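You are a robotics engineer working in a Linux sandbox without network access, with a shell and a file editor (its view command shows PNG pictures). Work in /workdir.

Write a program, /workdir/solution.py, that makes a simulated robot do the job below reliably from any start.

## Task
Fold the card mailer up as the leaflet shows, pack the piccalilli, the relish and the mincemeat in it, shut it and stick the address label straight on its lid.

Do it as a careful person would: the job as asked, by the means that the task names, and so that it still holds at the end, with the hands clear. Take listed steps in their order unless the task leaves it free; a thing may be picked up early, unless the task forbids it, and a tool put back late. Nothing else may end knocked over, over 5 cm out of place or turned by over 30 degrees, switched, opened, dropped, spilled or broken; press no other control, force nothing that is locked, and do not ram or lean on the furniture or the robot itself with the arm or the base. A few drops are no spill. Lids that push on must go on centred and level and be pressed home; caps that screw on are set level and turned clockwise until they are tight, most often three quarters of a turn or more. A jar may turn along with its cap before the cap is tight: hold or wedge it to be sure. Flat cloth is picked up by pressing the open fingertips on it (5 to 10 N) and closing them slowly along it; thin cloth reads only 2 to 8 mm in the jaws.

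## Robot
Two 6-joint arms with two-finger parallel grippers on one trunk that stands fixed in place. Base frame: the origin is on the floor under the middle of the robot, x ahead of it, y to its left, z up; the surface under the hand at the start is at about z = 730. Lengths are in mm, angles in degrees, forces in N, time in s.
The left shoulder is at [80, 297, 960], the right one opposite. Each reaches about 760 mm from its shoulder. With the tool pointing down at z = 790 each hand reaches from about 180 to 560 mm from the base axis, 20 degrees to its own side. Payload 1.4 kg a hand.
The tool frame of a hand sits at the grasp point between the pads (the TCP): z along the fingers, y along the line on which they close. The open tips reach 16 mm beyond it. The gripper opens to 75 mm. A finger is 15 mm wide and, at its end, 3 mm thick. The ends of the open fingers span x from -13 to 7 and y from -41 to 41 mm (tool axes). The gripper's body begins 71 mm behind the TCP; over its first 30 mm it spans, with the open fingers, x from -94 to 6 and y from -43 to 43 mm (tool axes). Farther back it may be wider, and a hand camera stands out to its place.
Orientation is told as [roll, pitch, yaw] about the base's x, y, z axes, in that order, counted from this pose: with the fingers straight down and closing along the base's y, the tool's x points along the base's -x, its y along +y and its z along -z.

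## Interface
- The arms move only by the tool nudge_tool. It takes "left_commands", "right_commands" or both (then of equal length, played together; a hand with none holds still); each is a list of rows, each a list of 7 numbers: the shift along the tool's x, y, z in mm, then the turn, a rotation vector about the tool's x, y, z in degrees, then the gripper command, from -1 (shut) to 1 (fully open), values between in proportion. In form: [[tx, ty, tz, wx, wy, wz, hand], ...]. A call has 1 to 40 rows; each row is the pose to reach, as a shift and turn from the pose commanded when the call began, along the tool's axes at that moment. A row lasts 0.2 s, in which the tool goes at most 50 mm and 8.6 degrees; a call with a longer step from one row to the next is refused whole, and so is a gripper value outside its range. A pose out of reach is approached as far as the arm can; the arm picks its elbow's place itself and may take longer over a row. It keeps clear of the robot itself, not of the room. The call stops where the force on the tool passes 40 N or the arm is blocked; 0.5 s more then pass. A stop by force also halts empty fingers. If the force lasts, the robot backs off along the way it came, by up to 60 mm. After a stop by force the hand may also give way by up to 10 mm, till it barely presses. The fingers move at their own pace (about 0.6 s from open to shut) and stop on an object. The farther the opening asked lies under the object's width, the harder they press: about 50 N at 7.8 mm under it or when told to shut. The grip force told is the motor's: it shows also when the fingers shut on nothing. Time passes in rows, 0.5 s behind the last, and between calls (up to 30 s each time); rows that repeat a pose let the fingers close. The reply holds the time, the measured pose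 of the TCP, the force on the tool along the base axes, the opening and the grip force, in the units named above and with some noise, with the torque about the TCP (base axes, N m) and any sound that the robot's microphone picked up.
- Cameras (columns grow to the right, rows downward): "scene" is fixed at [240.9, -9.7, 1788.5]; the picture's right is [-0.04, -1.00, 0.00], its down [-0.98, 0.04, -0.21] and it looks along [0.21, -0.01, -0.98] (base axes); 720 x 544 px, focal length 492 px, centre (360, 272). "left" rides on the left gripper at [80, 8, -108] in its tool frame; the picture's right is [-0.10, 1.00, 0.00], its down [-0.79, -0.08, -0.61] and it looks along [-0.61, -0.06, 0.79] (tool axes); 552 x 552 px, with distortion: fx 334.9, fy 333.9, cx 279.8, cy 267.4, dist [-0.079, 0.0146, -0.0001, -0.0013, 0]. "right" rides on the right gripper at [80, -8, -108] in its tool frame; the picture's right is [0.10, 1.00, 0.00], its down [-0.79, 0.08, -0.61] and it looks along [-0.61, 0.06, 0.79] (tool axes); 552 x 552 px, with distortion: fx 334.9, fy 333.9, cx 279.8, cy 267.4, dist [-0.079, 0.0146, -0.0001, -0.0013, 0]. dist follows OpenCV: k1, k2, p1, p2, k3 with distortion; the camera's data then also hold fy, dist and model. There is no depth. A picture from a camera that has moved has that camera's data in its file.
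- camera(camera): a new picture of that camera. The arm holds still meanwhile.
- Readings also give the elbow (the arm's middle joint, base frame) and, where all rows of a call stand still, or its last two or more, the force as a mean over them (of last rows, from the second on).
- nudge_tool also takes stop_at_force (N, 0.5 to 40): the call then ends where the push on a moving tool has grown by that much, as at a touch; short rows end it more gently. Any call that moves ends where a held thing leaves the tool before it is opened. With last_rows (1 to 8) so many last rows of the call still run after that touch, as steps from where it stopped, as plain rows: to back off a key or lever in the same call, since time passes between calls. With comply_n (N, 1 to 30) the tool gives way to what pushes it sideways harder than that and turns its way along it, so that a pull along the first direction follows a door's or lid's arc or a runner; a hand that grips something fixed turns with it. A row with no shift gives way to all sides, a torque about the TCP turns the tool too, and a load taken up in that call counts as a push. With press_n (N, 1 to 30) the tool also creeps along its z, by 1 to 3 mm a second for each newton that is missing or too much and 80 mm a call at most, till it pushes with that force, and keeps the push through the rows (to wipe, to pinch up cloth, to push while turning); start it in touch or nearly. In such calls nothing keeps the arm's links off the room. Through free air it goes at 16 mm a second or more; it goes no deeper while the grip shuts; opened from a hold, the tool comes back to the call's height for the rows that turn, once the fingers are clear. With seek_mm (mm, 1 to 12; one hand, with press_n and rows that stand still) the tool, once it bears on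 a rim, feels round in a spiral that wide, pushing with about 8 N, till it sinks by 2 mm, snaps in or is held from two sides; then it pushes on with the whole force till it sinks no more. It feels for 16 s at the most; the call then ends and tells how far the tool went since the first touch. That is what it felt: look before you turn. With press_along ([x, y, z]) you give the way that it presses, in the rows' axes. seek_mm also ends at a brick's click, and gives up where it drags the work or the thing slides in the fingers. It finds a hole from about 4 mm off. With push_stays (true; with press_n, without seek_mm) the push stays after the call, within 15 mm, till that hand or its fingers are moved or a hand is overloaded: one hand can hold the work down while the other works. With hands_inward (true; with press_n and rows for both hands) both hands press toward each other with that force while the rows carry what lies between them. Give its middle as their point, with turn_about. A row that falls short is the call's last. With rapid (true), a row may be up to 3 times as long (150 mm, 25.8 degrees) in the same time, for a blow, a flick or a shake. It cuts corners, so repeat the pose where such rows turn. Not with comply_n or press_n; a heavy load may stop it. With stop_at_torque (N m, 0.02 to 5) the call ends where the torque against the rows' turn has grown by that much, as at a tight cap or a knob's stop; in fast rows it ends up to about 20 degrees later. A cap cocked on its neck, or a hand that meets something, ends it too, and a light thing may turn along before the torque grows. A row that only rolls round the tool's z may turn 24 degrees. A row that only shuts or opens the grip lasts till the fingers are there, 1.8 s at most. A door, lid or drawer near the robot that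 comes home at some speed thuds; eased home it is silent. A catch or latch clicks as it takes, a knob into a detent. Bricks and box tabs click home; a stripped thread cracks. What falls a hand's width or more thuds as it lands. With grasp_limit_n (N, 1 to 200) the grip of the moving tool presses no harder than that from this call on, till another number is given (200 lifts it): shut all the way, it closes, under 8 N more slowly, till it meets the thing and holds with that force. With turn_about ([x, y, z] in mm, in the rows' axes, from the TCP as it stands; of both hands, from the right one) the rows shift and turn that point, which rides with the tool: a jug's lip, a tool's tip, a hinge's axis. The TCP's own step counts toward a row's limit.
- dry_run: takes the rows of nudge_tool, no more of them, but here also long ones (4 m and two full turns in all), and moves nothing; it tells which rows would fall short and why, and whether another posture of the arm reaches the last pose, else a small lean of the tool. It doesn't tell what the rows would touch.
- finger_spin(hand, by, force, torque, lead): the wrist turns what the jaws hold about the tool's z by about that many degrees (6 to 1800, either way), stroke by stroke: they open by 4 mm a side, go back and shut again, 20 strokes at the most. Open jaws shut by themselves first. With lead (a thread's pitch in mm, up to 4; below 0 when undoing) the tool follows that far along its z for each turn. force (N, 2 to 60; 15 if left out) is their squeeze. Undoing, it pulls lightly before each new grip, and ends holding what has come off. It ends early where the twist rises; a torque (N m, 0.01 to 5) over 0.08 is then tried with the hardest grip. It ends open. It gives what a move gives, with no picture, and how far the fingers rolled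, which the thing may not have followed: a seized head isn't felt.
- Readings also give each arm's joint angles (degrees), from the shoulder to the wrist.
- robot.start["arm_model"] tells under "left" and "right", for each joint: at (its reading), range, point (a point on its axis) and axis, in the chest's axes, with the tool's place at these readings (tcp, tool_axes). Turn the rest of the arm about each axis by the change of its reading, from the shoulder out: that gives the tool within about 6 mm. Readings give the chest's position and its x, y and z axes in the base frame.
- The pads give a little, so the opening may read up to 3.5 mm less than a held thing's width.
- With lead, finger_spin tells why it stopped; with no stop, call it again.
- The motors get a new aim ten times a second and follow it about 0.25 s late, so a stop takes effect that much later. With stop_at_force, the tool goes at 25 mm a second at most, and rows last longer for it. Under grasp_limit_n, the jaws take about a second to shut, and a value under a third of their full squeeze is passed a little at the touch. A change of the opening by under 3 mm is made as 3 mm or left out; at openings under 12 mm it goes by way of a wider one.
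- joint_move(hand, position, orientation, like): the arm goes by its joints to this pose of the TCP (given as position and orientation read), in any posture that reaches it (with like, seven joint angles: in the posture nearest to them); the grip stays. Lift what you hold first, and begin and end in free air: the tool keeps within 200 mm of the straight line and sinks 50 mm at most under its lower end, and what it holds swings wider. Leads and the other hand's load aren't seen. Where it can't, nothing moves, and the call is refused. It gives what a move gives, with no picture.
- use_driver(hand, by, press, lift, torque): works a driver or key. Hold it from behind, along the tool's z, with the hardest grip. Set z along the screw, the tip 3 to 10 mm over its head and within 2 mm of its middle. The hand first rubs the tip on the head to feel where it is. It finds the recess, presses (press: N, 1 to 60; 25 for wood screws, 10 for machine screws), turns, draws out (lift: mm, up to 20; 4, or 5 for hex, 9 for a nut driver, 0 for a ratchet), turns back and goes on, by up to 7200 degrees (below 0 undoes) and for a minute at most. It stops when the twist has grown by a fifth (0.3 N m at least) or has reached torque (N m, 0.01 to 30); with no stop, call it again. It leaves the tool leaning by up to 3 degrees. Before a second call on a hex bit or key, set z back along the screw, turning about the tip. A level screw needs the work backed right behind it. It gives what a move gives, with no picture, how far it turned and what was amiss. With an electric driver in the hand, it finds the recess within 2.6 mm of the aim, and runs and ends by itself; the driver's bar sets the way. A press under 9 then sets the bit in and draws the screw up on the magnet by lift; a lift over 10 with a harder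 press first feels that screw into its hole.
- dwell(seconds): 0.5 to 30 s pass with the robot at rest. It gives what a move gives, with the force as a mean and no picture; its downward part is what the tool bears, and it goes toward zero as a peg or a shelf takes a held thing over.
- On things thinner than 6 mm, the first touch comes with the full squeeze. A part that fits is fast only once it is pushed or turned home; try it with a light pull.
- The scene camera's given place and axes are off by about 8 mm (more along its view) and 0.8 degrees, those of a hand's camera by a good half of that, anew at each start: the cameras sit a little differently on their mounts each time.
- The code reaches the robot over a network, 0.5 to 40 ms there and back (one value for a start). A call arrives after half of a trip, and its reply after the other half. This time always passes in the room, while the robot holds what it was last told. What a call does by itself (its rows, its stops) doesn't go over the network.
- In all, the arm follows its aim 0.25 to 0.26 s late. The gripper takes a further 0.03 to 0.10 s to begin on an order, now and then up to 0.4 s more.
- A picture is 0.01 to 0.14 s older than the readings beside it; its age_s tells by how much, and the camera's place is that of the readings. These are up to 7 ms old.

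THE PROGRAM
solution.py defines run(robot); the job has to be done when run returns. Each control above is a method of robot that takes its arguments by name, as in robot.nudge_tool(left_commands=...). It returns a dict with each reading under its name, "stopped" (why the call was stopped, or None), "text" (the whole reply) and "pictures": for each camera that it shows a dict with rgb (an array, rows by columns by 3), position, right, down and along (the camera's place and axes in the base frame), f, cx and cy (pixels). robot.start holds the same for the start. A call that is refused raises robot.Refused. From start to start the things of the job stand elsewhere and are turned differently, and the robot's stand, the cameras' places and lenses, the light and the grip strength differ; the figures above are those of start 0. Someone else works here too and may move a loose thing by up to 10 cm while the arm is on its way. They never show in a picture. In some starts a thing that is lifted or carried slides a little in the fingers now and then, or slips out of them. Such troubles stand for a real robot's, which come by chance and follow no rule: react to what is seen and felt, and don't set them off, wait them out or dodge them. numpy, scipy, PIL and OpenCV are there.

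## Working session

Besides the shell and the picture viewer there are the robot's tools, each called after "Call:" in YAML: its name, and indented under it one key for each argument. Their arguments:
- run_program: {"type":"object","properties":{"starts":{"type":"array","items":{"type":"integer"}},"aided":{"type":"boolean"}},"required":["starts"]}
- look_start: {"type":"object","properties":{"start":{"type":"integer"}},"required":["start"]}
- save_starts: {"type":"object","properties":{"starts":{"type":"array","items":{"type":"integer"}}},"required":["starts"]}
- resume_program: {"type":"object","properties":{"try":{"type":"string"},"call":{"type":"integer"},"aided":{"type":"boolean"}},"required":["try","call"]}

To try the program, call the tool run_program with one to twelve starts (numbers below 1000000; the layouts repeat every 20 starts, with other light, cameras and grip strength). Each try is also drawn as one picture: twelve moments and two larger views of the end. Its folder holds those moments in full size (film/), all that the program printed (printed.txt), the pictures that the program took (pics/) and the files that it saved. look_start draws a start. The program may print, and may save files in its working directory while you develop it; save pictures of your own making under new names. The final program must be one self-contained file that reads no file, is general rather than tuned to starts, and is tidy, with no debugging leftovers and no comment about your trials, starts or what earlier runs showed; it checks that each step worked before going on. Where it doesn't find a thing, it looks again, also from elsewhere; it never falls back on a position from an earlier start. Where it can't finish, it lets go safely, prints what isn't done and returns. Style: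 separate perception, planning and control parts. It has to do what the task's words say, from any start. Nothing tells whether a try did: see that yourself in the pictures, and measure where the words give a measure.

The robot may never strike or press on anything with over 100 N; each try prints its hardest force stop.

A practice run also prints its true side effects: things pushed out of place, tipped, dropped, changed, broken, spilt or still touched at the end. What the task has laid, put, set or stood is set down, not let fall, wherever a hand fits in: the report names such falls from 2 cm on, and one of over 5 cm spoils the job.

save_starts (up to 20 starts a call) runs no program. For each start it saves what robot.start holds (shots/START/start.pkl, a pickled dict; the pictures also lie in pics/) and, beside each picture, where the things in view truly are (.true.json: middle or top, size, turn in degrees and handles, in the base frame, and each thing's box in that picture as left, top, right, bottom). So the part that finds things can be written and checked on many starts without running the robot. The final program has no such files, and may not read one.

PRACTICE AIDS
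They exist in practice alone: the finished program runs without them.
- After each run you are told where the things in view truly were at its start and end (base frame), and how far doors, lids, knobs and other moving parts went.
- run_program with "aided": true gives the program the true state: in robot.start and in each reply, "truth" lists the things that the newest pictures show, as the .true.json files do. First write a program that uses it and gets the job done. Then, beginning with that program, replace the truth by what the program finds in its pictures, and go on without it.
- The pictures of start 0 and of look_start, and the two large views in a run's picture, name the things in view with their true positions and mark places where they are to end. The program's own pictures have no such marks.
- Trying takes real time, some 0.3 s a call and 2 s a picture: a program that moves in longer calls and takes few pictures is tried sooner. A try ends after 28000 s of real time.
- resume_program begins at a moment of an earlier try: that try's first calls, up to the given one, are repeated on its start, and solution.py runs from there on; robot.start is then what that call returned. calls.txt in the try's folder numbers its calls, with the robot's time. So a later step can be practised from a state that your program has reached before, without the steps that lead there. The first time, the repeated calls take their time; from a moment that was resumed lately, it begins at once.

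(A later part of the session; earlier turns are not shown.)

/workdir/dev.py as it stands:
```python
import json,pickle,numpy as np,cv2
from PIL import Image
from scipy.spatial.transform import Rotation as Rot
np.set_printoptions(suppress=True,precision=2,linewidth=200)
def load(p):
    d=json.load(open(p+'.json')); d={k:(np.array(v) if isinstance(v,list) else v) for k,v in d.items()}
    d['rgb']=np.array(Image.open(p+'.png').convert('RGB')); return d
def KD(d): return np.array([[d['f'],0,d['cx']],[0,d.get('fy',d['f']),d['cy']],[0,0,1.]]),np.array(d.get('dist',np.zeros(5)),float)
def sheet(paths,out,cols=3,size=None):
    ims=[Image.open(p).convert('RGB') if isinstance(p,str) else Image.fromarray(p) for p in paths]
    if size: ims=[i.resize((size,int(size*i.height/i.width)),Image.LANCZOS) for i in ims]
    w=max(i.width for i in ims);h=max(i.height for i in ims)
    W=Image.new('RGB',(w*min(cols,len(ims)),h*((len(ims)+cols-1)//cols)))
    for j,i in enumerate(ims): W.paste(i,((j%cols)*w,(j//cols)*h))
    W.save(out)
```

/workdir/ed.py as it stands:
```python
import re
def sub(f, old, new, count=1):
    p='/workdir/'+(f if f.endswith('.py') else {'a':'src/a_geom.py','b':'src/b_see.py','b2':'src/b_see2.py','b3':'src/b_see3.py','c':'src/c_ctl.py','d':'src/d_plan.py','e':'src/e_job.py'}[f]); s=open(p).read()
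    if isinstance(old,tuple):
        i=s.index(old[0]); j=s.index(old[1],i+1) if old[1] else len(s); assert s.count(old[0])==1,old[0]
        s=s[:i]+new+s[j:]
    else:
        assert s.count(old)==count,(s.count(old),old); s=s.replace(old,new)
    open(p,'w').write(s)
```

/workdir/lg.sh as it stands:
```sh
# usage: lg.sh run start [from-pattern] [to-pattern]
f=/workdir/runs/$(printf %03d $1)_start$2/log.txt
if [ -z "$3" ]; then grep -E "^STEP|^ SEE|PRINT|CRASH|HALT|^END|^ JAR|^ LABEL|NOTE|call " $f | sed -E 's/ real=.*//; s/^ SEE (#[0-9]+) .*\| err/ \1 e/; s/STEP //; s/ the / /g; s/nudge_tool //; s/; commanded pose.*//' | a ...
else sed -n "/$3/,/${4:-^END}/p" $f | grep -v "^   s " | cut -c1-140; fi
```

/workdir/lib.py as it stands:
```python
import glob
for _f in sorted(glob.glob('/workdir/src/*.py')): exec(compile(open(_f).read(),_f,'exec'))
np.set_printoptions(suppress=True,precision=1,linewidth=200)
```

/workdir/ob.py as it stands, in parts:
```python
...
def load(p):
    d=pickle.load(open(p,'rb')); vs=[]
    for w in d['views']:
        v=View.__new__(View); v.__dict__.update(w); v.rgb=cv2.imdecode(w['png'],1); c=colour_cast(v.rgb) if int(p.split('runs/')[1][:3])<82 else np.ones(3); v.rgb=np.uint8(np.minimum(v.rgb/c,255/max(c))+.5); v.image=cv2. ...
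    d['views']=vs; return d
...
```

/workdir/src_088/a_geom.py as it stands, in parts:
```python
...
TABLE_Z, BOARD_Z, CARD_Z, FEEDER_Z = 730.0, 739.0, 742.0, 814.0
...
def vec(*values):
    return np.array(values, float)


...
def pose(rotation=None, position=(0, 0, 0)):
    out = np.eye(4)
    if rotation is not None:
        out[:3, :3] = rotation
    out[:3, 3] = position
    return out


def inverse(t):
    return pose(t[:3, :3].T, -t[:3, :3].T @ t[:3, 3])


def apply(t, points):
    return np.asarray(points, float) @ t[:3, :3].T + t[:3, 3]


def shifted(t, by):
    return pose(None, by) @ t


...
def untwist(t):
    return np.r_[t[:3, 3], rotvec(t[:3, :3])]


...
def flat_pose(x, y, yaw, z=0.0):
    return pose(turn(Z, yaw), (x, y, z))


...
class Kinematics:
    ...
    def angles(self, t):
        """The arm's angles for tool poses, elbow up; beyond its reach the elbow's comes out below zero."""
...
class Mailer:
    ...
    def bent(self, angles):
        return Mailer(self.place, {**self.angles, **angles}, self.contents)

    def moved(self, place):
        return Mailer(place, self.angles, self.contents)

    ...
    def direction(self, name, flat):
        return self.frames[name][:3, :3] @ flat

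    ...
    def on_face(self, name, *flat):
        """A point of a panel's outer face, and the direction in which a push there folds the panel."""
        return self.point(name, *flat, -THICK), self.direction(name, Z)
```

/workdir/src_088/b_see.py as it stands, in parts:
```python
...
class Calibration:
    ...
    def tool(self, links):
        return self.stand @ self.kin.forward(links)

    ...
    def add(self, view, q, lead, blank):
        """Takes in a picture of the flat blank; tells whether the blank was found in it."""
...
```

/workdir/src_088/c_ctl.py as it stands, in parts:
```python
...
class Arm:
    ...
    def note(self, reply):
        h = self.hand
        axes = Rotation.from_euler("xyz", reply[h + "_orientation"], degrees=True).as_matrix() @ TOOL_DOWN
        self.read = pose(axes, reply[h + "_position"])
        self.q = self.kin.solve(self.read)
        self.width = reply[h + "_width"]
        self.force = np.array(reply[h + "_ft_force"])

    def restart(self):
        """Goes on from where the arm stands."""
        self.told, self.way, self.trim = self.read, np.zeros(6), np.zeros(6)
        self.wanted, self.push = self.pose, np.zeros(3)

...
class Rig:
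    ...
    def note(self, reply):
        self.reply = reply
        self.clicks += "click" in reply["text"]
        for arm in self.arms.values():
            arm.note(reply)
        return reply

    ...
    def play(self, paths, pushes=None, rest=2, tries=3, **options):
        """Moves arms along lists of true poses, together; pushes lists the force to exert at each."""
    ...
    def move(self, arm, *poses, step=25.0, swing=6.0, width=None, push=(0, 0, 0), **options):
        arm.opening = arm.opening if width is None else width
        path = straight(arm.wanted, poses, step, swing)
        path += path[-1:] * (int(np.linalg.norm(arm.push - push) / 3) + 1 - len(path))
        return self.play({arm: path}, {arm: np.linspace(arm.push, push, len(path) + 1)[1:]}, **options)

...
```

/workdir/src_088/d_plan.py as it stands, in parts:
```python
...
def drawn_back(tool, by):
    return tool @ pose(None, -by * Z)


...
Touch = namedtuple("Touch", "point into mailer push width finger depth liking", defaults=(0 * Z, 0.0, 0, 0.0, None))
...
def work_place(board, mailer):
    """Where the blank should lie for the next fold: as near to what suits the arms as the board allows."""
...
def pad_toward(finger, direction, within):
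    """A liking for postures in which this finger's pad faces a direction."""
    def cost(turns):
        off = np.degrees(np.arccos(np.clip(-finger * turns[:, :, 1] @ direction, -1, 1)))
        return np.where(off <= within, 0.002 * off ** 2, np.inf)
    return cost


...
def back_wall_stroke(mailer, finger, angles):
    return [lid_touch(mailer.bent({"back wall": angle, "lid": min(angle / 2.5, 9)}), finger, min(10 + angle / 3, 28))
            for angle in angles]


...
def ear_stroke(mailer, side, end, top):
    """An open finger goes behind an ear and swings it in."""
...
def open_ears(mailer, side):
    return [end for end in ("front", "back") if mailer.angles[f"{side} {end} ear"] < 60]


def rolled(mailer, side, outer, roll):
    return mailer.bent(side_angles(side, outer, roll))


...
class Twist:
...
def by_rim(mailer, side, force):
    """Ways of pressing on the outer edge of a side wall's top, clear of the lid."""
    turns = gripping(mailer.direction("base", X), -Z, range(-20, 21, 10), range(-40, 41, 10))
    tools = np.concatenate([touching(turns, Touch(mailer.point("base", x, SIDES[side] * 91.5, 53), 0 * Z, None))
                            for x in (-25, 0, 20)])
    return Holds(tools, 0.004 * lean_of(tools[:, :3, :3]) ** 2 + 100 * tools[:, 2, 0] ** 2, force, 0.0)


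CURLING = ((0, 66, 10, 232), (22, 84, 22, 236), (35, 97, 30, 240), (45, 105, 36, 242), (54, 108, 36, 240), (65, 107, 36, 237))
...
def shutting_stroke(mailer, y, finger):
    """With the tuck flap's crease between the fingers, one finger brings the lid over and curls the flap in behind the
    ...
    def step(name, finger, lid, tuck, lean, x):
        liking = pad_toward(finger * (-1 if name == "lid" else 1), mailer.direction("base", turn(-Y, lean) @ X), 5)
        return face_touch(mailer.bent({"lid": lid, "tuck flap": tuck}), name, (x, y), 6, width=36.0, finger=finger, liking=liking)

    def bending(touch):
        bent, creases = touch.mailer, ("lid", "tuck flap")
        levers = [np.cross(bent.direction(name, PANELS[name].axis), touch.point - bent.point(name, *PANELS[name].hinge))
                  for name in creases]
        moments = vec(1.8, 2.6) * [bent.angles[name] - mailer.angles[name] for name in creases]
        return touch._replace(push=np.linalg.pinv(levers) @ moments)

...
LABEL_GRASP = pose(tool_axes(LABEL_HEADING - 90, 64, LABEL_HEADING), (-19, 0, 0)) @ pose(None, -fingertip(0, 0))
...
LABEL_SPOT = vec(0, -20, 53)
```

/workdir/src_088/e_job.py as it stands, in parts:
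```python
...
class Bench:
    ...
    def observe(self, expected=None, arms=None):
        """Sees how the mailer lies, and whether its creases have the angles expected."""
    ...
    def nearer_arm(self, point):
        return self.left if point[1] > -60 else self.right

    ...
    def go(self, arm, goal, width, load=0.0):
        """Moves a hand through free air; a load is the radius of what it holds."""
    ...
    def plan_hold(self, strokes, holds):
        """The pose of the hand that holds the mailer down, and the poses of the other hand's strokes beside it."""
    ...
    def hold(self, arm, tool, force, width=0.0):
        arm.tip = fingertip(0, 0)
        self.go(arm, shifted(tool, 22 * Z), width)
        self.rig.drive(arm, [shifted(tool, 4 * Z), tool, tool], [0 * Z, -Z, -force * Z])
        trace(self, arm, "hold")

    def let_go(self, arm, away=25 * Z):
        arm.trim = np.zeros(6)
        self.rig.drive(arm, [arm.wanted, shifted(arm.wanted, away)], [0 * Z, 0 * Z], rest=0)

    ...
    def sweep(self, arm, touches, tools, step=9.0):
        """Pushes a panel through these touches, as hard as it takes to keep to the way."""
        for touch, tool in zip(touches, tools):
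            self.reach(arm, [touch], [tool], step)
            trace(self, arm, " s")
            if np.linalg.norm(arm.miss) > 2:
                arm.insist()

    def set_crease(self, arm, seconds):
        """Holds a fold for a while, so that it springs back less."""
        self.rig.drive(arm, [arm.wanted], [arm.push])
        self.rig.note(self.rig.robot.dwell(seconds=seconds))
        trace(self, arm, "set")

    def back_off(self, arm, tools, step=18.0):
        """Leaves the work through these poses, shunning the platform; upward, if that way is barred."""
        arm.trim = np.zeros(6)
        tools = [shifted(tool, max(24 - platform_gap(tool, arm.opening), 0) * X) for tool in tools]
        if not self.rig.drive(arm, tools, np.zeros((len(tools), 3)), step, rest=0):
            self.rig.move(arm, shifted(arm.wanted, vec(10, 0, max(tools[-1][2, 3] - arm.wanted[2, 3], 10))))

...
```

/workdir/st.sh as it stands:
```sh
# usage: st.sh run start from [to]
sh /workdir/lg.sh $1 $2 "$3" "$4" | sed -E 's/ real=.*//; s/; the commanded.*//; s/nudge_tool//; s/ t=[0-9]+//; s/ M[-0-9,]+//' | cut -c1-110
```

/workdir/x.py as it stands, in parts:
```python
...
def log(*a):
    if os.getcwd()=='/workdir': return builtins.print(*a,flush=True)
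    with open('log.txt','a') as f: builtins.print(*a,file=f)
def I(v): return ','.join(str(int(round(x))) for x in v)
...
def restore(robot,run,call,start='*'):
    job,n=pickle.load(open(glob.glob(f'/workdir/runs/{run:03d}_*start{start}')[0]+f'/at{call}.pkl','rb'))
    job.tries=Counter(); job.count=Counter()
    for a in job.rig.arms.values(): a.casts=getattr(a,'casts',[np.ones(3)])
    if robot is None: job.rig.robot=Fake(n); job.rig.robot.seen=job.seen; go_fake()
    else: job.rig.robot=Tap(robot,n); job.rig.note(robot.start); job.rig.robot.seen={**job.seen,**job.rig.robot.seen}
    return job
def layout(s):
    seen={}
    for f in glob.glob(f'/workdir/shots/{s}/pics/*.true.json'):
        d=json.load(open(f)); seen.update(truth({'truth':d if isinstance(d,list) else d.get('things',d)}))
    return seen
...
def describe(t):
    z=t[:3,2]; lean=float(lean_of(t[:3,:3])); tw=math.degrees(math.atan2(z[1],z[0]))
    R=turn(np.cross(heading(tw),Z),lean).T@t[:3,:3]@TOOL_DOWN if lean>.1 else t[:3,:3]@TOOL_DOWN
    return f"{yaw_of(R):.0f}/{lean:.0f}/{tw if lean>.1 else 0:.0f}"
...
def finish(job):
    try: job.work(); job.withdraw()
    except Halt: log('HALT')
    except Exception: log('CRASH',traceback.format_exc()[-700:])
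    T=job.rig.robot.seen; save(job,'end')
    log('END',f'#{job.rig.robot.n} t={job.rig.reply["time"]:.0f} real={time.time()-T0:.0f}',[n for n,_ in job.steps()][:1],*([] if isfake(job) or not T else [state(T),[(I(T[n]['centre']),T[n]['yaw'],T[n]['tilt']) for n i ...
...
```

```bash
cd /workdir && for s in 60 61 64 65 69 70 74 77; do echo "== $s"; sh st.sh 88 $s "STEP stick" | sed -E 's/ F [-0-9,]+//; s/ [lr][a-z]{2}[=~][0-9]+//g; s/^ +//' | tr '\n' '|' | cut -c1-420; echo; done; ls runs/088_start77/film | tail -3; ls runs/088_start77/pics | tail -16; sed -n 85,152p src/b_see3.py
```

```text
== 60
STEP stick the label on #524|LABEL True err 1,-1,0,1 0|at r 110,-351,77 m 1,0,0 w44|got r 102,-350,114 m -3,1,-7 w0 |NOTE held [ 4.7 -0.5  1.6  0.4  0.5 -0.4] 0.8|hold l 15,7,55 m -3,2,0 w0 |SEE #555 y-91 t0 fw=89 | err 0,-1,0 rwt|NOTE label [  7.9 -21.   53.    0.   -0.7   1.6]|END #561|

== 61
STEP stick the label on #580|LABEL True err -1,1,1,0 0|at r 22,-499,76 m 0,0,-1 w44 |got r 20,-500,125 m 3,-1,3 w0 |NOTE held [ -3.3   3.   10.2  -0.2 -60.4  -1.1] 0.84|hold l 14,7,55 m -4,2,0 w0 |SEE #612 y-92 t0 fw=89 | err 0,-|NOTE label [  2.7 -13.1  53.    0.   -0.7   1.2]|END #618|

== 64
STEP stick the label on #551|LABEL True err 1,1,1,0 0|at r 32,-454,77 m 0,1,0 w44|got r 28,-458,125 m 1,-2,3 w0 |NOTE held [  8.8  -1.3   1.4 -56.1  -9.7 -28.6] 0.48|hold l 16,7,55 m -2,2,0 w0|call 572  right hand out of reach, approached as far as the arm can: row 14 (row 14: the arm would meet the|SEE #584 y-91 t0 bw=91 fw=89 rw|NOTE label [  9.4 -20.1  53.    0.   -0.4   2.1]|END #590|

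== 65
STEP stick the label on #529|LABEL True err 1,-1,1,0 0|at r -2,-411,77 m 1,-1,1 w44|got r -8,-409,123 m 1,1,2 w0 |NOTE held [ -2.    6.1   6.1  -0.7 -38.3  -1.7] 0.76|hold l 15,5,55 m -3,0,0 w0 |SEE #560 y-90 t0 bw=91 fw=89 rwt|NOTE label [-0.3 -8.2 53.2  0.  -0.  -1. ]|END #566|

== 69
STEP stick the label on #524|LABEL True err 0,-1,0,0 0|at r 61,-425,77 m 1,-1,1 w44|got r 57,-426,122 m 2,-3,1 w0 |NOTE held [0.3 7.2 1.5 0.4 2.7 1. ] 0.81|hold l 15,7,56 m -3,2,1 w0 y-92|SEE #555 y-92 t0 bw=91 fw=89 rwt|NOTE label [  5.8 -12.6  53.    0.   -0.8   3. ]|END #561|

== 70
STEP stick the label on #542|LABEL True err 2,0,1,0 0|at r 109,-535,77 m -1,-1,-1 w44|got r 107,-537,126 m 2,-3,4 w0 |NOTE held [  3.9   1.    5.8  -0.5 -33.9  -0.9] 0.75|hold l 15,8,55 m -3,3,0 w0|SEE #574 y-91 t0 fw=89 | err 1,0,0 rwt~|NOTE label [  3.7 -13.8  54.2   0.   -0.    1.1]|END #580|

== 74
STEP stick the label on #671|LABEL True err 3,1,1,0 0|at r 71,-489,77 m 0,0,0 w44|got r 67,-490,125 m 1,-1,2 w0 |NOTE held [  3.1  -3.5   4.3  -0.6 -24.2  -2.5] 0.76|hold l 15,7,56 m -2,2,1 w0 |call 692  right hand out of reach, approached as far as the arm can: row 14 (row 14: the arm would meet the|SEE #704 y-90 t0 fw=89 | err -2,-1,1 li|NOTE label [  8.  -17.8  53.    0.   -0.9   3. ]|END #710|

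== 77
STEP stick the label on #570|LABEL True err 0,-3,2,0 0|at r 100,-377,77 m -2,2,-1 w44|got r 103,-382,121 m 6,-3,-2 w0 |NOTE held [  7.5  -6.6  -3.2 -55.1  -3.3 -27.5] 0.55|hold l 16,8,56 m -2,3,1 w0 |SEE #599 y-90 t0 fw=89 | err -2,0,0 lin|NOTE label [  3.6 -20.7  53.9   0.1  -1.5   4.1]|END #605|

09_1054s.png
10_1233s.png
11_1379s.png
624_left.json
624_left.png
625_right.json
625_right.png
627_right.json
627_right.png
639_left.json
639_left.png
654_left.json
654_left.png
655_right.json
655_right.png
656_left.json
656_left.png
659_right.json
659_right.png
    x, y, _ = apply(inverse(board.frame), point)
    beyond = np.abs([x, y]) - board.half[:2]
    inside = PANELS["base"].covers(apply(inverse(mailer.place), [point]))[0]
    level = CARD_Z if inside else BOARD_Z if beyond.max() < 8 else TABLE_Z
    lies = [Lie(0, level + 19, (0, 0), 1.2, 0.5), Lie(6, level + 19, (0, 0), 2, 12)]
    if -15 < beyond.max() < 35:
        outward = board.frame[:3, beyond.argmax()] * np.sign((x, y)[beyond.argmax()])
        lies.append(Lie(1, TABLE_Z + 25, 20 * np.cross(Z, outward)[:2], 1.2, 2))
    if fallen:
        lies += [Lie(12, level + 70, (0, 0), 6, 12)] + [Lie(12, level + 21, 90 * heading(h)[:2], 2, 20) for h in range(0, 360, 45)]
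    return lies


def find_jar(views, name, board, feeder, mailer, fallen):
    """The pose of a jar's foot and its misfit, or None."""
    found = [(*max(each, key=lambda f: f[0]), view) for view in views for each in [jar_patches(view, name, board, feeder)] if each]
    if not found:
        return None, np.inf
    most, place, *_ = max(found, key=lambda f: f[0])
    outlines = [(view, patch) for share, spot, patch, view in found if share > 0.6 * most and np.linalg.norm(spot - place) < 90]
    place = fit_jar(outlines, place - 9 * Z, (0, 0), vec(99, 99, 2, 0.5, 0.5))[0][:3, 3]
    best, least = None, np.inf
    for doubt, height, tilt, up, tip in jar_lies(place, board, mailer, fallen):
        if doubt < least:
            jar, misfit = fit_jar(outlines, vec(*place[:2], height), tilt, vec(99, 99, up, tip, tip))
            if misfit + doubt < least:
                best, least = jar @ pose(None, -JAR_HEIGHT / 2 * Z), misfit + doubt
    return best if best[2, 2] < 0.7 else pose(None, apply(best, JAR_GRIP) - JAR_GRIP), least + 30 * max(0.7 - most, 0)


LABEL = mirrored([(-31, 42.5), (31, 42.5)])


def fit_label(view, guess, spread, reaches=(14, 8, 4, 2)):
    """The pose near a guess that lays the label's outline on white edges, and the share of it that has such edges."""
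    flat, direction = along_outline(LABEL, 3.0)
    points, outward, x = lift(flat), np.cross(Z, lift(direction)), np.zeros(6)
    for reach in reaches:
        steps = np.arange(-reach - 1.5, reach + 1.6, 0.25)
        lines = view.project(apply(guess @ twist(x), points[:, None] + steps[:, None] * outward[:, None]))
        white = view.sample(lines).min(2)
        drop = (white[:, :-12] - white[:, 12:]) * (white[:, :-12] > 0.8 * np.percentile(white, 95))
        drop = np.minimum(drop, white[:, :-12] - np.maximum.accumulate(white[:, :11:-1], 1)[:, ::-1] + 15)
        good = (drop.max(1) > 25) & view.inside(lines).all(1)
        pixels, along = lines[good, drop.argmax(1)[good] + 6], direction[good]
        along = np.subtract(*view.project(apply(guess @ twist(x), [points[good] + lift(along), points[good]])))
        normals = along[:, ::-1] * (1, -1) / np.linalg.norm(along, axis=1, keepdims=True)

        def misfit(x):
            return np.r_[np.sum((view.project(apply(guess @ twist(x), points[good])) - pixels) * normals, 1), x / spread]

        fit = least_squares(misfit, x, loss="soft_l1", f_scale=reach / 6)
        x = fit.x
    return guess @ twist(x), np.sum(np.abs(fit.fun[:-6]) < 1) / len(points)


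def find_label(views, z):
    """The pose of the label where it lies level at about this height, or None."""
    found = []
    for view in views:
        white = view.image.min(2)
        for share in (0.85, 0.72, 0.55):
            for patch in patches((white > share * white.max()) & (white > 0.75 * view.image.max(2)), 400, 5):
                guess, sides = rectangle(view.on_level(patch, z))
                if np.all(np.abs(sides / np.ptp(LABEL, axis=0) - 1) < 0.25):
                    label, seen = fit_label(view, guess, vec(20, 20, 0.3, 0.05, 0.05, 20), (7, 4, 2))
                    found += [(seen / np.linalg.norm((label - view.pose)[:3, 3]), label)] * int(seen > 0.6)
    return max(found, key=lambda f: f[0])[1] if found else None
```

```bash
cd /workdir && cat > t.py <<'EOF'
from dev import *
import glob
ps=[]
for s in (77,69):
    f=sorted(glob.glob(f'runs/088_start{s}/pics/*.png'))
    ps+=[f[-6],f[-5],f[-1]]
sheet(ps,'v/a.png',3,460)
EOF
python t.py
```

```text
(no output)
```

View /workdir/v/a.png

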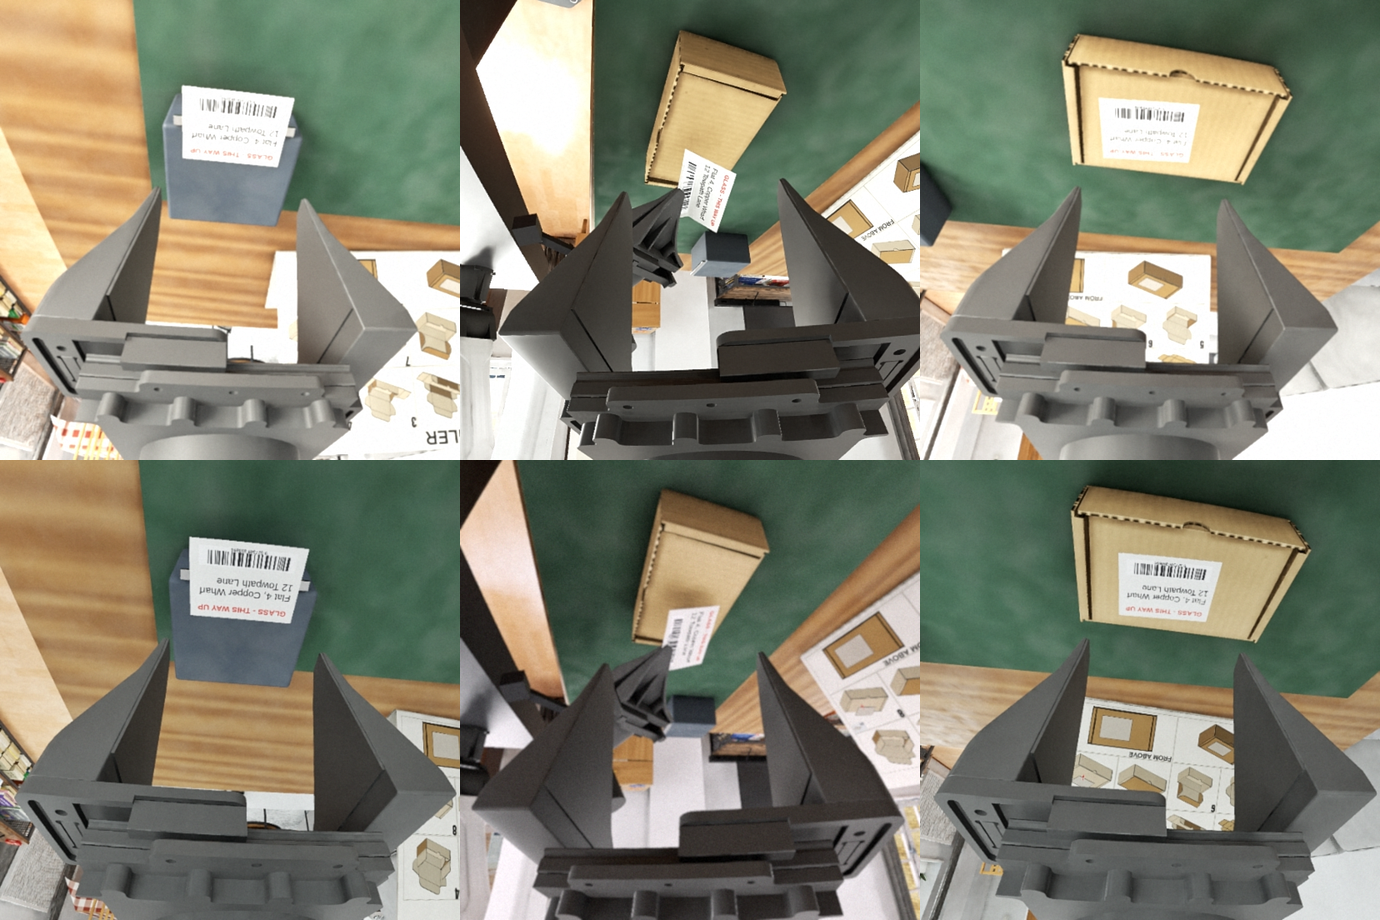

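```bash
cd /workdir && sed -n 200,321p src/a_geom.py
```

```text
        return torque


# ----------------------------------------------------------------------
# The mailer: its origin is the middle of its floor's upper face, x points to the lid, y to the left
# ----------------------------------------------------------------------

THICK = 3.0
SIDES = {"left": 1, "right": -1}


def other_side(side):
    return "left" if side == "right" else "right"


def mirrored(half):
    half = np.array(half, float)
    return np.vstack([half, half[::-1] * (1, -1)])


def lift(points, z=0.0):
    return np.c_[points, np.full(len(points), z)]


def along_outline(outline, spacing, shortest=0.0):
    """Points along a closed outline, and its direction at each."""
    points, tangents = [], []
    for a, b in zip(outline, np.roll(outline, -1, 0)):
        length = np.linalg.norm(b - a)
        if length > max(shortest, 1e-6):
            count = max(1, int(length / spacing))
            share = (np.arange(count) + 0.5) / count
            points.append(a + share[:, None] * (b - a))
            tangents.append(np.tile((b - a) / length, (count, 1)))
    return np.vstack(points), np.vstack(tangents)


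class Panel:
    """A piece of the blank, as it lies flat, and the crease by which it hangs on its parent."""

    def __init__(self, parent, crease, outward, outline):
        self.parent, self.outward = parent, np.asarray(outward, float)
        self.hinge = self.outward * crease - Z * THICK / 2
        self.axis = np.cross(self.outward, Z)
        self.outline = np.array(outline, float)
        low, high = self.outline.min(0), self.outline.max(0)
        grid = np.mgrid[low[0] + 6:high[0]:13, low[1] + 6:high[1]:13].reshape(2, -1).T
        self.cloud = lift(np.vstack([along_outline(self.outline, 7.0)[0], grid[self.covers(grid)]]), -THICK / 2)

    def covers(self, points):
        a, b = self.outline, np.roll(self.outline, -1, 0)
        x, y = points[:, :1], points[:, 1:2]
        beside = (a[:, 1] > y) != (b[:, 1] > y)
        cut = a[:, 0] + (y - a[:, 1]) * (b[:, 0] - a[:, 0]) / np.where(a[:, 1] == b[:, 1], 1, b[:, 1] - a[:, 1])
        return np.sum(beside & (x < cut), 1) % 2 == 1


def cut_panels():
    ear = np.array([(52.9, 87.4), (52.9, 130), (58.3, 134.3), (86.1, 134.3), (100.5, 109.3), (102, 87.4)])
    wing = np.array([(106, 79), (108.1, 86.9), (111.4, 93.8), (117.3, 101.2), (126.4, 109.3), (137.3, 116.6),
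                     (148.5, 122.9), (181.4, 122.9), (196.9, 79)])
    outer = mirrored([(90.7, 52.7), (143.8, 52.7)])[:, ::-1]
    top = mirrored([(143.8, 48.9), (150.6, 48.5)])[:, ::-1]
    inner = mirrored([(150.6, 48.5), (200.7, 45.7), (200.7, 9.5), (203.6, 9)])[:, ::-1]
    panels = {
        "base": Panel(None, 0, X, mirrored([(-51.5, 90.7), (51.5, 90.7)])),
        "front wall": Panel("base", 51.5, -X, mirrored([(-93.7, 0.1), (-95, 5), (-98.8, 8.9), (-104, 10.3),
                                                        (-104, 87.7), (-51.5, 87.7)])),
        "back wall": Panel("base", 51.5, X, mirrored([(51.5, 87.7), (104, 87.7)])),
        "lid": Panel("back wall", 104, X, mirrored([(104, 79.5), (202, 79.5)])),
        "tuck flap": Panel("lid", 202, X, mirrored([(202, 74.7), (227.9, 74.7), (235.8, 73.2), (243.1, 68.4),
                                                    (248.1, 61.2), (249.7, 52.4)]))}
    for side, s in SIDES.items():
        panels[side + " front ear"] = Panel("front wall", 87.4, s * Y, ear * (-1, s))
        panels[side + " back ear"] = Panel("back wall", 87.4, s * Y, ear * (1, s))
        panels[side + " lid wing"] = Panel("lid", 79, s * Y, wing * (1, s))
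        panels[side + " outer wall"] = Panel("base", 90.7, s * Y, outer * (1, s))
        panels[side + " wall top"] = Panel(side + " outer wall", 143.8, s * Y, top * (1, s))
        panels[side + " inner wall"] = Panel(side + " wall top", 150.6, s * Y, inner * (1, s))
    return panels


PANELS = cut_panels()

JARS = ("piccalilli", "relish", "mincemeat")
JAR_RADIUS, JAR_HEIGHT, JAR_GRIP = 21.0, 38.0, vec(0, 0, 27)
JAR_POINTS = np.array([radius * heading(h) + z * Z for h in range(0, 360, 24)
                       for radius, z in ((JAR_RADIUS, 20), (JAR_RADIUS, JAR_HEIGHT), (13, JAR_HEIGHT))])


class Mailer:
    """The mailer's place, the angles of its creases, and the spots of its floor on which jars stand."""

    def __init__(self, place, angles=None, contents=None):
        self.place, self.contents = place, contents or {}
        self.angles = {**dict.fromkeys(PANELS, 0.0), **(angles or {})}
        self.frames = {"base": place}
        for name, panel in list(PANELS.items())[1:]:
            self.frames[name] = self.frames[panel.parent] @ about(panel.hinge, panel.axis, self.angles[name])

    def bent(self, angles):
        return Mailer(self.place, {**self.angles, **angles}, self.contents)

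    def moved(self, place):
        return Mailer(place, self.angles, self.contents)

    def filled(self, contents):
        return Mailer(self.place, self.angles, contents)

    def point(self, name, *flat):
        return apply(self.frames[name], flat)

    def direction(self, name, flat):
        return self.frames[name][:3, :3] @ flat

    def cloud(self, without=()):
        return np.vstack([apply(self.frames[name], panel.cloud) for name, panel in PANELS.items() if name not in without]
                         + [apply(self.place, JAR_POINTS + (*spot, 0)) for spot in self.contents.values()])

    def on_face(self, name, *flat):
        """A point of a panel's outer face, and the direction in which a push there folds the panel."""
        return self.point(name, *flat, -THICK), self.direction(name, Z)
```

```bash
cd /workdir && cat > t.py <<'EOF'
from ed import sub
sub('e','''            except Trouble:
                arm.restart()
''','''            except Trouble as trouble:
                print(f"Could not draw back: {trouble}.")
''')
sub('e','''            if self.rig.play({arm: path}, rest=1) or np.linalg.norm(untwist(inverse(arm.wanted) @ goal)) < 12:
                return
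''','''            if self.rig.play({arm: path}, rest=1) or np.linalg.norm(untwist(inverse(arm.wanted) @ goal)) < 12:
                arm.unsure |= np.linalg.norm(arm.lag / arm.FRICTION) > 5.5
                return
''')
sub('c','''            self.note(self.robot.joint_move(hand=arm.hand, position=here[:3, 3].tolist(), orientation=angles.tolist()))
''','''            self.note(self.robot.joint_move(hand=arm.hand, position=here[:3, 3].tolist(), orientation=angles.tolist(),
                                            like=[float(q) for q in self.reply[arm.hand + "_joint angles"]]))
''')
sub('e','''        arm, by = self.nearer_arm(mailer.place[:3, 3]), (min(work_place(self.board, mailer)[0, 3], 336) - mailer.place[0, 3]) * X
''','''        arm, by = self.nearer_arm(mailer.place[:3, 3]), too_near(self.board, mailer) * X
''')
sub('e','angle["front wall"] < 6 and mailer.place[0, 3] < 321','angle["front wall"] < 6 and too_near(self.board, mailer) > 10')
sub('d','''def packing_place(''','''def too_near(board, mailer):
    """By how much the flat blank lies too near the robot for a hand to pinch its front edge."""
    return min(work_place(board, mailer)[0, 3], 334) - mailer.place[0, 3]


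def packing_place(''')
sub('e','''        rig.move(arm, tool(26, -35, 0), width=75, push=-14 * Z, grasp_limit_n=200)
        self.let_go(arm)
''','''        rig.move(arm, tool(26, -35, 0), width=75, push=-14 * Z, grasp_limit_n=200)
        self.back_off(arm, [tool(26, -35, 0), tool(18, -35, 30)])
''')
sub('e','self.set_crease(arm, 30)','self.set_crease(arm, 6)')
sub('e','''        ends = open_ears(mailer, side)
        strokes = [ear_stroke(mailer, side, end, 150) for end in ends]
''','''        ends = self.open_ears(side)
        strokes = [ear_stroke(mailer, side, end, 155 if end == "back" else 150) for end in ends]
''')
sub('e','''    def fold_ears(self, side):
''','''    def open_ears(self, side):
        """The ears that stand out so far that the side wall would catch them; a back ear has to lie well in."""
        least = {"front": 60, "back": 83 if self.tries[f"fold the {side} ears"] < 4 else 60}
        flat = self.mailer.angles[side + " outer wall"] < 22
        return [end for end in least if flat and self.mailer.angles[f"{side} {end} ear"] < least[end]]

    def fold_ears(self, side):
''')
sub('e','''not locked[side] and open_ears(mailer, side), self.fold_ears, side)
                  for side in ("right", "left")]''','''self.open_ears(side), self.fold_ears, side) for side in ("right", "left")]''')
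sub('d',('def open_ears(','def rolled('),'')
sub('e','''{f"{side} {end} ear": 85})''','''{f"{side} {end} ear": 88})''')
sub('d','(35, 97, 30, 240), (45, 105, 36, 242), (54, 108, 36, 240), (65, 107, 36, 237))','(35, 101, 30, 240), (45, 111, 36, 242), (54, 116, 36, 240), (65, 111, 36, 237))')
sub('d',('def lid_touch(','def back_wall_stroke('),'''def edge_touch(mailer, point, normal, finger, depth, force):
    """A touch with an open finger's pad, which reaches in from the right."""
    facing, across = pad_toward(finger, normal, 50), mailer.direction("base", Y)
    return Touch(point, normal, mailer, force * normal, 60.0, finger, depth,
                 lambda turns: np.where(turns[:, :, 2] @ across > 0.58, facing(turns), np.inf))


def lid_touch(mailer, finger, depth, force=2.0, short=(0, 0)):
    """A touch under the right edge of the lid, where the tuck flap begins."""
    point, normal = mailer.on_face("tuck flap", 214, -74.7 - short[0])
    return edge_touch(mailer, point - short[1] * normal, normal, finger, depth, force)


def opening_stroke(mailer, finger):
    """A finger goes under the tuck flap of the half-shut lid and swings it back."""
    shapes = [mailer.bent({"lid": angle}) for angle in np.linspace(mailer.angles["lid"] + 6, -65, 8)]
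    return [edge_touch(shape, shape.point("tuck flap", 228, -74.7, 0), shape.direction("tuck flap", -Z), finger, 20, min(i, 2))
            for i, shape in enumerate(shapes)]


def is_tucked(mailer):
    """Whether the tuck flap's edge is inside the tray."""
    x, _, z = apply(inverse(mailer.place), mailer.point("tuck flap", 249, 0, 0))
    return -54 < x < 0 and z < 53


''')
sub('e','''    def shut(self):
        arm, holder, mailer = self.right, self.left, self.mailer
        stroke = self.stroke(arm, *shutting_stroke(mailer, -20, 1), turning=22)
''','''    def open_lid(self):
        """Swings a lid back that has not gone in."""
        arm, holder, touches = self.right, self.left, opening_stroke(self.mailer, 1)
        hold, (tools,) = self.plan_hold([self.stroke(arm, touches, turning=30)], by_rim(self.mailer, "left", 16))
        self.go(arm, drawn_back(tools[0], 50), 60)
        self.hold(holder, hold, 16)
        self.sweep(arm, touches, tools)
        self.set_crease(arm, 3)
        self.back_off(arm, tools[-2:-5:-1] + [drawn_back(tools[-4], 55)])
        self.let_go(holder)
        self.observe({"lid": -20})

    def shut(self):
        arm, holder, mailer = self.right, self.left, self.mailer
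        stroke = self.stroke(arm, *shutting_stroke(mailer, -20, 1), turning=22)
''')
sub('d','''    touches = [bending(step("tuck flap", finger, *values)) for values in (start, *CURLING)]
''','''    touches = [bending(step("tuck flap", finger, *values)) for values in (start, *CURLING) if not is_tucked(mailer)]
''')
sub('e','''        steps += [(f"pack the {name}"''','''        steps += [("open the lid again", not shut and angle["lid"] > 15 and not is_tucked(mailer), self.open_lid)]
        steps += [(f"pack the {name}"''')
sub('e','''angle["lid"] > -15 and self.jars''','''-15 < angle["lid"] <= 15 and self.jars''')
sub('e','angle["tuck flap"] < 40','angle["tuck flap"] < 44')
sub('e','''        laid = mailer.place @ shifted(LABEL_GRASP, LABEL_SPOT)
''','''        laid = mailer.place @ pose(None, LABEL_SPOT) @ inverse(LABEL_SLIDE) @ LABEL_GRASP
''')
sub('d','LABEL_SPOT = vec(0, -20, 53)','LABEL_SPOT = vec(0, -20, 53)\nLABEL_SLIDE = flat_pose(4, 3, 1.8, 0)')
EOF
python t.py; cat > t2.py <<'EOF'
from x import *
job=restore(None,88,554,79)
for f in (1,-1):
    try:
        hold,(tools,)=job.plan_hold([job.stroke(job.right,opening_stroke(job.mailer,f),turning=30)],by_rim(job.mailer,'left',16)); print([describe(t) for t in tools])
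    except Trouble as e: print(f,e)
HALT.add('stick the label on'); finish(job)
job=restore(None,88,170,69); HALT.add('fold the right wall'); finish(job)
job=restore(None,88,103,72); HALT.add('fold the right wall'); finish(job)
job=restore(None,88,96,76); HALT.add('fold the right wall'); finish(job)
EOF
OMP_NUM_THREADS=1 python t2.py | cut -c1-130 | sed 's/ real.*//'
```

```text
   plan l 37 |87/22/-28 |160/45/60 100/45/80
['160/45/60', '160/45/60', '140/45/60', '120/45/60', '120/45/80', '100/45/80', '100/45/80', '100/45/80']
   plan l 33 |87/22/-28 |0/45/80 -80/45/80
['0/45/80', '-20/45/60', '-40/45/60', '-60/45/60', '-60/45/80', '-60/45/100', '-80/45/100', '-80/45/80']
STEP open the lid again #554 t=1234
   plan l 37 |87/22/-28 |160/45/60 100/45/80
STEP fold the tuck flap #571 t=42
   plan l 3 |-91/10/-91 |96/44/68 115/72/41
STEP shut the lid #583 t=66
   plan l 24 |88/14/-47 |90/30/82 85/41/103
STEP stick the label on #605 t=114
HALT
END #605 t=114
STEP fold the right ears #170 t=458
   plan l 37 |60/20/-30 |-80/22/80 -80/32/100 |-100/45/120 -80/22/80
STEP fold the left ears #191 t=56
   plan r 38 |-60/20/30 |80/22/-80 80/32/-100 |100/45/-120 80/22/-100
STEP fold the right wall #212 t=112
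HALT
END #212 t=112
STEP raise the front edge #103 t=226
STEP raise the lid #113 t=27
   plan l 40 |-120/20/-60 |0/58/60 80/45/80
STEP fold the front wall #125 t=63
   plan l 16 |-0/20/-60 |90/12/42 90/17/73
STEP draw the blank #143 t=106
   plan r 0 |90/0/0
STEP fold the back wall #154 t=137
   plan l 55 |-0/10/-120 |20/45/80 80/45/60 |-40/58/100 0/12/100
STEP fold the right ears #178 t=206
   plan l 33 |-0/20/-30 |-60/22/60 -60/22/60 |-100/45/120 -80/32/80
STEP fold the left ears #199 t=257
   plan r 37 |0/20/30 |60/22/-60 60/22/-60 |-0/22/-120 60/32/-80
STEP fold the right wall #220 t=310
HALT
END #220 t=310
STEP raise the front edge #96 t=219
   PLATFORM gap right -6
   PLATFORM gap right 2
   PLATFORM gap right 2
STEP raise the lid #107 t=37
   plan l 35 |-90/30/-60 |0/45/80 80/45/80
STEP fold the front wall #119 t=80
PRINT Could not fold the front wall: the right hand has no room at [200. -99. 748.].
STEP fold the front wall #119 t=80
PRINT Could not fold the front wall: the right hand has no room at [200. -99. 748.].
STEP fold the front wall #119 t=80
PRINT Could not fold the front wall: the right hand has no room at [200. -99. 748.].
STEP fold the front wall #119 t=80
PRINT Could not fold the front wall: the right hand has no room at [200. -99. 748.].
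STEP fold the front wall #119 t=80
PRINT Could not fold the front wall: the right hand has no room at [200. -99. 748.].
STEP fold the front wall #119 t=80
PRINT Could not fold the front wall: the right hand has no room at [200. -99. 748.].
END #121 t=92
```

```bash
cd /workdir && cat > t2.py <<'EOF'
from x import *
import x
for s in range(20):
    T=layout(s)
    if 'mailer leaflet' in T and 'M' in T: print(s,I(np.array(T['mailer leaflet']['centre'])-T['M']['centre']),T['mailer leaflet']['yaw'],T['M']['centre'][0],T['mailer leaflet'].get('size'),end=' | ')
for d in glob.glob('runs/08[08]_start*'):
    f=sorted(glob.glob(d+'/at*.pkl'))[0]; job,n=pickle.load(open(f,'rb')); T=job.seen
    if 'mailer leaflet' in T: print(d[-7:],I(np.array(T['mailer leaflet']['centre'])-T['parcel project board']['centre']+(67,0,0)),T['mailer leaflet']['yaw'],T['parcel project board']['centre'][0]-67,T['mailer leaflet'].get('size'))
for X0 in (320,323,326,330,334,340):
    job=restore(None,88,96,76); HALT.add('draw the blank'); HALT.add(('*',2)); p=job.mailer.place.copy(); p[0,3]=X0; job.mailer=job.mailer.moved(p); print('X',X0); finish(job)
EOF
OMP_NUM_THREADS=1 python t2.py | cut -c1-900 | sed 's/ real.*//; s/ #.*//' | grep -v "^STEP\|HALT\|END"
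```

```text
start60 394,-97,129 -87.0 388.0 [420.0, 193.0, 265.0]
start24 435,105,129 -81.0 308.0 [420.0, 193.0, 265.0]
start65 436,11,129 -85.0 295.0 [420.0, 193.0, 265.0]Traceback (most recent call last):
  File "/workdir/t2.py", line 7, in <module>
    f=sorted(glob.glob(d+'/at*.pkl'))[0]; job,n=pickle.load(open(f,'rb')); T=job.seen
      ~~~~~~~~~~~~~~~~~~~~~~~~~~~~~~~^^^
IndexError: list index out of range
```

```bash
cd /workdir && cat > t2.py <<'EOF'
from x import *
import x
o={}
for d in glob.glob('runs/08[08]_start*'):
    for f in sorted(glob.glob(d+'/at*.pkl'))[-3:]:
        job,n=pickle.load(open(f,'rb')); T=job.seen
        if 'mailer leaflet' in T and 'parcel project board' in T: o[int(d.split('start')[1])%20]=(I(np.array(T['mailer leaflet']['centre'])-T['parcel project board']['centre']+(67,0,0)),T['mailer leaflet']['yaw'],T['parcel project board']['centre'][0]-67)
print(sorted(o.items()))
for X0 in (320,323,326,330,334,340):
    job=restore(None,88,96,76); HALT.add('draw the blank'); HALT.add(('*',2)); p=job.mailer.place.copy(); p[0,3]=X0; job.mailer=job.mailer.moved(p); x.log('X',X0); finish(job)
EOF
OMP_NUM_THREADS=1 python t2.py | cut -c1-900 | sed 's/ real.*//; s/ #.*//' | grep -v "^STEP\|HALT\|END"
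```

```text
[(0, ('393,-96,129', -87.0, 389.0)), (1, ('432,-36,129', -81.0, 291.0)), (4, ('435,106,129', -81.0, 308.0)), (14, ('411,-34,129', -98.0, 352.0)), (16, ('442,72,129', -104.0, 286.0))]
X 320
   PLATFORM gap right -4
   plan l 35 |-90/30/-60 |0/45/80 80/45/80
   plan l 53 |-60/40/-90 |88/9/-60 89/24/77
   PLATFORM gap right -3
   PLATFORM gap right -3
X 323
   PLATFORM gap right -1
   plan l 35 |-90/30/-60 |-20/45/60 80/45/80
   plan l 28 |-0/20/-60 |88/9/56 89/18/60
   PLATFORM gap right 2
   PLATFORM gap right 1
X 326
   PLATFORM gap right 2
   plan l 40 |-90/20/-60 |-20/45/60 80/58/100
   plan l 25 |0/20/-90 |88/9/56 89/17/71
X 330
   plan l 35 |-90/30/-60 |0/45/80 80/45/80
   plan l 21 |0/20/-90 |88/9/56 89/17/71
X 334
   plan l 30 |-120/20/0 |-20/45/60 60/45/100
   plan l 19 |0/20/-90 |88/9/56 89/17/71
X 340
   plan l 36 |-120/20/-60 |-20/45/60 80/45/80
   plan l 17 |-0/20/-60 |89/17/71 89/18/60
```

```bash
cd /workdir && cat > t.py <<'EOF'
from ed import sub
sub('d',('def too_near(','def packing_place('),'')
sub('e','too_near(self.board, mailer) * X','(NEAREST_X + 10 - mailer.place[0, 3]) * X')
sub('e','too_near(self.board, mailer) > 10','mailer.place[0, 3] < NEAREST_X')
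sub('d','SHUTTING_PLACE = flat_pose(385, 45, 0, CARD_Z)','NEAREST_X = 327.0\nSHUTTING_PLACE = flat_pose(385, 45, 0, CARD_Z)')
sub('e','opening_stroke(self.mailer, 1)','opening_stroke(self.mailer, -1)')
EOF
python t.py; cat > solution.py <<'EOF'
import sys; sys.path.insert(0,'/workdir')
from x import *
def run(robot):
    HALT.update({('*',3)}); finish(restore(robot,88,554,79))
EOF
cat > t2.py <<'EOF'
from x import *
for f in sorted(glob.glob('runs/088_*/held_label*.pkl'))+sorted(glob.glob('runs/080_*/held_label*.pkl')):
    d=pickle.load(open(f,'rb')); v=d['views'][0]; print(v.keys()); break
EOF
python t2.py; sed -n 1,60p src/b_see.py; sed -n 1,25p fm.py
```

```text
dict_keys(['f', 'centre', 'dist', 'given', 'pose', 'png'])


# ======================================================================
# Perception
# ======================================================================

class View:
    """A picture, rid of a colour cast, with its lens and the place of its camera."""

    def __init__(self, data, cast=(1, 1, 1)):
        self.rgb = np.uint8(np.minimum(np.asarray(data["rgb"]) / cast, 255 / max(cast)) + 0.5)
        self.f = vec(data["f"], data.get("fy", data["f"]))
        self.centre = vec(data["cx"], data["cy"]) - 0.5
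        self.dist = np.array(data.get("dist", np.zeros(5)), float)
        axes = np.array([data["right"], data["down"], data["along"]], float).T
        self.given = pose(Rotation.from_matrix(axes).as_matrix(), data["position"])
        self.pose = self.given
        self.image = cv2.GaussianBlur(self.rgb.astype(np.float32), (0, 0), 0.7)

    def project(self, points, camera=None):
        """Pixels of points in the room; those out of sight come far outside the picture."""
        p = apply(inverse(self.pose if camera is None else camera), points)
        depth = np.maximum(p[..., 2], 1e-3)
        x, y = p[..., 0] / depth, p[..., 1] / depth
        r2 = np.minimum(x * x + y * y, 4.0)
        k1, k2, p1, p2, k3 = self.dist
        gain = 1 + r2 * (k1 + r2 * (k2 + r2 * k3))
        u = x * gain + 2 * p1 * x * y + p2 * (r2 + 2 * x * x)
        v = y * gain + p1 * (r2 + 2 * y * y) + 2 * p2 * x * y
        pixels = np.stack([u, v], -1) * self.f + self.centre
        return np.where((p[..., 2:] > 15) & (r2[..., None] < 4), pixels, -1e4)

    def rays(self, pixels):
        lens = np.array([[self.f[0], 0, self.centre[0]], [0, self.f[1], self.centre[1]], [0, 0, 1]])
        flat = cv2.undistortPoints(np.asarray(pixels, float).reshape(-1, 1, 2), lens, self.dist)[:, 0]
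        return np.c_[flat, np.ones(len(flat))] @ self.pose[:3, :3].T

    def on_level(self, pixels, z):
        rays = self.rays(pixels)
        return self.pose[:3, 3] + rays * ((z - self.pose[2, 3]) / rays[:, 2:])

    def ground(self, z):
        """For each pixel, the point on a level that it shows; far away if it looks above it."""
        h, w = self.rgb.shape[:2]
        grid = np.mgrid[1.5:h:4, 1.5:w:4][::-1]
        rays = cv2.resize(self.rays(grid.reshape(2, -1).T).reshape(*grid.shape[1:], 3), (w, h))
        return self.pose[:3, 3] + rays * ((z - self.pose[2, 3]) / np.minimum(rays[..., 2:], -1e-3))

    def inside(self, pixels, margin=2):
        h, w = self.rgb.shape[:2]
        return np.all((pixels >= margin) & (pixels <= vec(w - 1, h - 1) - margin), -1)

    def sample(self, pixels, image=None):
        p = np.asarray(pixels, np.float32)
        grid = p.reshape(-1, 1, 2) if p.ndim == 2 else p
        out = cv2.remap(self.image if image is None else image, grid[..., 0].copy(), grid[..., 1].copy(),
                        cv2.INTER_LINEAR)
        return out[:, 0] if p.ndim == 2 else out


from ob import *
def draw(fit,m,h=330):
    out=[]
    for s in fit.sights:
        im=cv2.resize(s.view.rgb,None,fx=2,fy=2,interpolation=cv2.INTER_CUBIC)
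        o,p,a,off,mer=s.match(m,2)
        for q,k in zip(s.view.project(p+s.shift)*2+.5,mer): cv2.circle(im,tuple(np.round(q*8).astype(int).tolist()),14,(0,60,255) if k>.25 else (255,0,0),-1,cv2.LINE_AA,3)
        out.append(im[:2*h])
    return out
AG=[]
def one(p):
    d=load(p); t0=time.time(); fit=MailerFit(d['views'],d['board']); m=fit.find([d['mailer'],d['args'][0]]); T=d['fresh']; A=true_angles(T)
    e=untwist(inverse(d['D']@true_place(T))@m.place)[[0,1,5]].round(1) if 'M' in T else None
    s=' '.join(f"{ab(n)}={m.angles[n]:.0f}"+(f"/{A[n]:.0f}" if n in A else '?') for n in NAMES[1:] if abs(m.angles[n]-A.get(n,d['mailer'].angles[n]))>7 and n not in held_square(m))
    AG.append(fit.agreement(m))
    if s or e is None or AG[-1]<.6 or np.abs(e).max()>2.6 or len(sys.argv)<5 and '*' not in sys.argv[1]: print(p[5:-4].replace('_start','/').replace('mailer',''),e,f'sc{fit.score(m):.0f} ag{fit.agreement(m):.2f}',s,f'{time.time()-t0:.1f}s',flush=True)
    return draw(fit,m)
if __name__=='__main__':
    ims=[i for g in sys.argv[1:] for p in sorted(glob.glob(g)) for i in one(p)]
    print(len(AG),np.percentile(AG,[0,5,25,50,100]).round(2).tolist()); sheet(ims[-6:],'v/s.png',2,800)
```

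Call:
resume_program:
  try: "088_start79"
  call: 554
  aided: true

```text
start 79: the program ran to its end; ended at 1476 s after 100 calls; force stops 0; side effects: none; picture: runs/089_start79/film.png
truly, at the start (base frame, mm): card mailer middle [349.0, -146.0, 740.0], turned -91.0 degrees; piccalilli middle [315.0, 107.0, 758.0], turned -44.0 degrees; card mailer inside top [353.0, -146.0, 742.0], turned -91.0 degrees; relish middle [324.0, 216.0, 758.0], turned 76.0 degrees; mincemeat middle [626.0, 152.0, 756.0], turned 11.0 degrees; address label middle [461.0, -482.0, 814.0], turned -91.0 degrees; card mailer right outer wall middle [347.0, -264.0, 740.0], turned to 0.0 degrees (shut 90.0, open 0.0); card mailer right front ear middle [271.0, -255.0, 740.0], turned to -0.0 degrees (shut 90.0, open 0.0); card mailer front wall middle [271.0, -145.0, 740.0], turned to 0.0 degrees (shut 90.0, open 0.0); card mailer right wall top middle [347.0, -293.0, 740.0], turned to -0.0 degrees (shut 90.0, open 0.0); card mailer right back ear middle [424.0, -257.0, 740.0], turned to 0.0 degrees (shut 90.0, open 0.0); card mailer back wall middle [427.0, -147.0, 740.0], turned to -0.0 degrees (shut 90.0, open 0.0); parcel project board middle [416.0, -147.0, 734.0], turned -91.0 degrees; card mailer right inner wall middle [347.0, -322.0, 740.0], turned to -0.0 degrees (shut 90.0, open 0.0); card mailer left inner wall middle [351.0, 30.0, 740.0], turned to -0.0 degrees (shut 90.0, open 0.0); card mailer right lid wing middle [503.0, -247.0, 740.0], turned to 0.0 degrees (shut 90.0, open 0.0)
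truly, at the end (base frame, mm): address label middle [397.0, 12.0, 793.0], turned -94.0 degrees; label feeder middle [513.0, -483.0, 776.0], turned -90.0 degrees; card mailer left wall top middle [400.0, 119.0, 793.0], turned to 91.0 degrees (shut 90.0, open 0.0); card mailer left outer wall middle [400.0, 123.0, 767.0], turned to 89.5 degrees (shut 90.0, open 0.0); card mailer left lid wing middle [400.0, 111.0, 772.0], turned to 89.3 degrees (shut 90.0, open 0.0)
truly, parts that move: card mailer right outer wall turns from 90 (shut) to 0 (open) degrees: 0 at the start, 0 to 90.5 on the way, 89.5 at the end; card mailer right front ear turns from 90 (shut) to 0 (open) degrees: -0 at the start, -4.4 to 161.1 on the way, 89.4 at the end; card mailer front wall turns from 90 (shut) to 0 (open) degrees: 0 at the start, 0 to 136.7 on the way, 89.3 at the end; card mailer right wall top turns from 90 (shut) to 0 (open) degrees: -0 at the start, -0 to 87.8 on the way, 80.6 at the end; card mailer right back ear turns from 90 (shut) to 0 (open) degrees: 0 at the start, -14.9 to 149.3 on the way, 89.5 at the end; card mailer back wall turns from 90 (shut) to 0 (open) degrees: -0 at the start, -0 to 143.2 on the way, 91.2 at the end; card mailer right inner wall turns from 90 (shut) to 0 (open) degrees: -0 at the start, -0 to 108.6 on the way, 98.5 at the end; card mailer left inner wall turns from 90 (shut) to 0 (open) degrees: -0 at the start, -0 to 110.6 on the way, 88.2 at the end
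```

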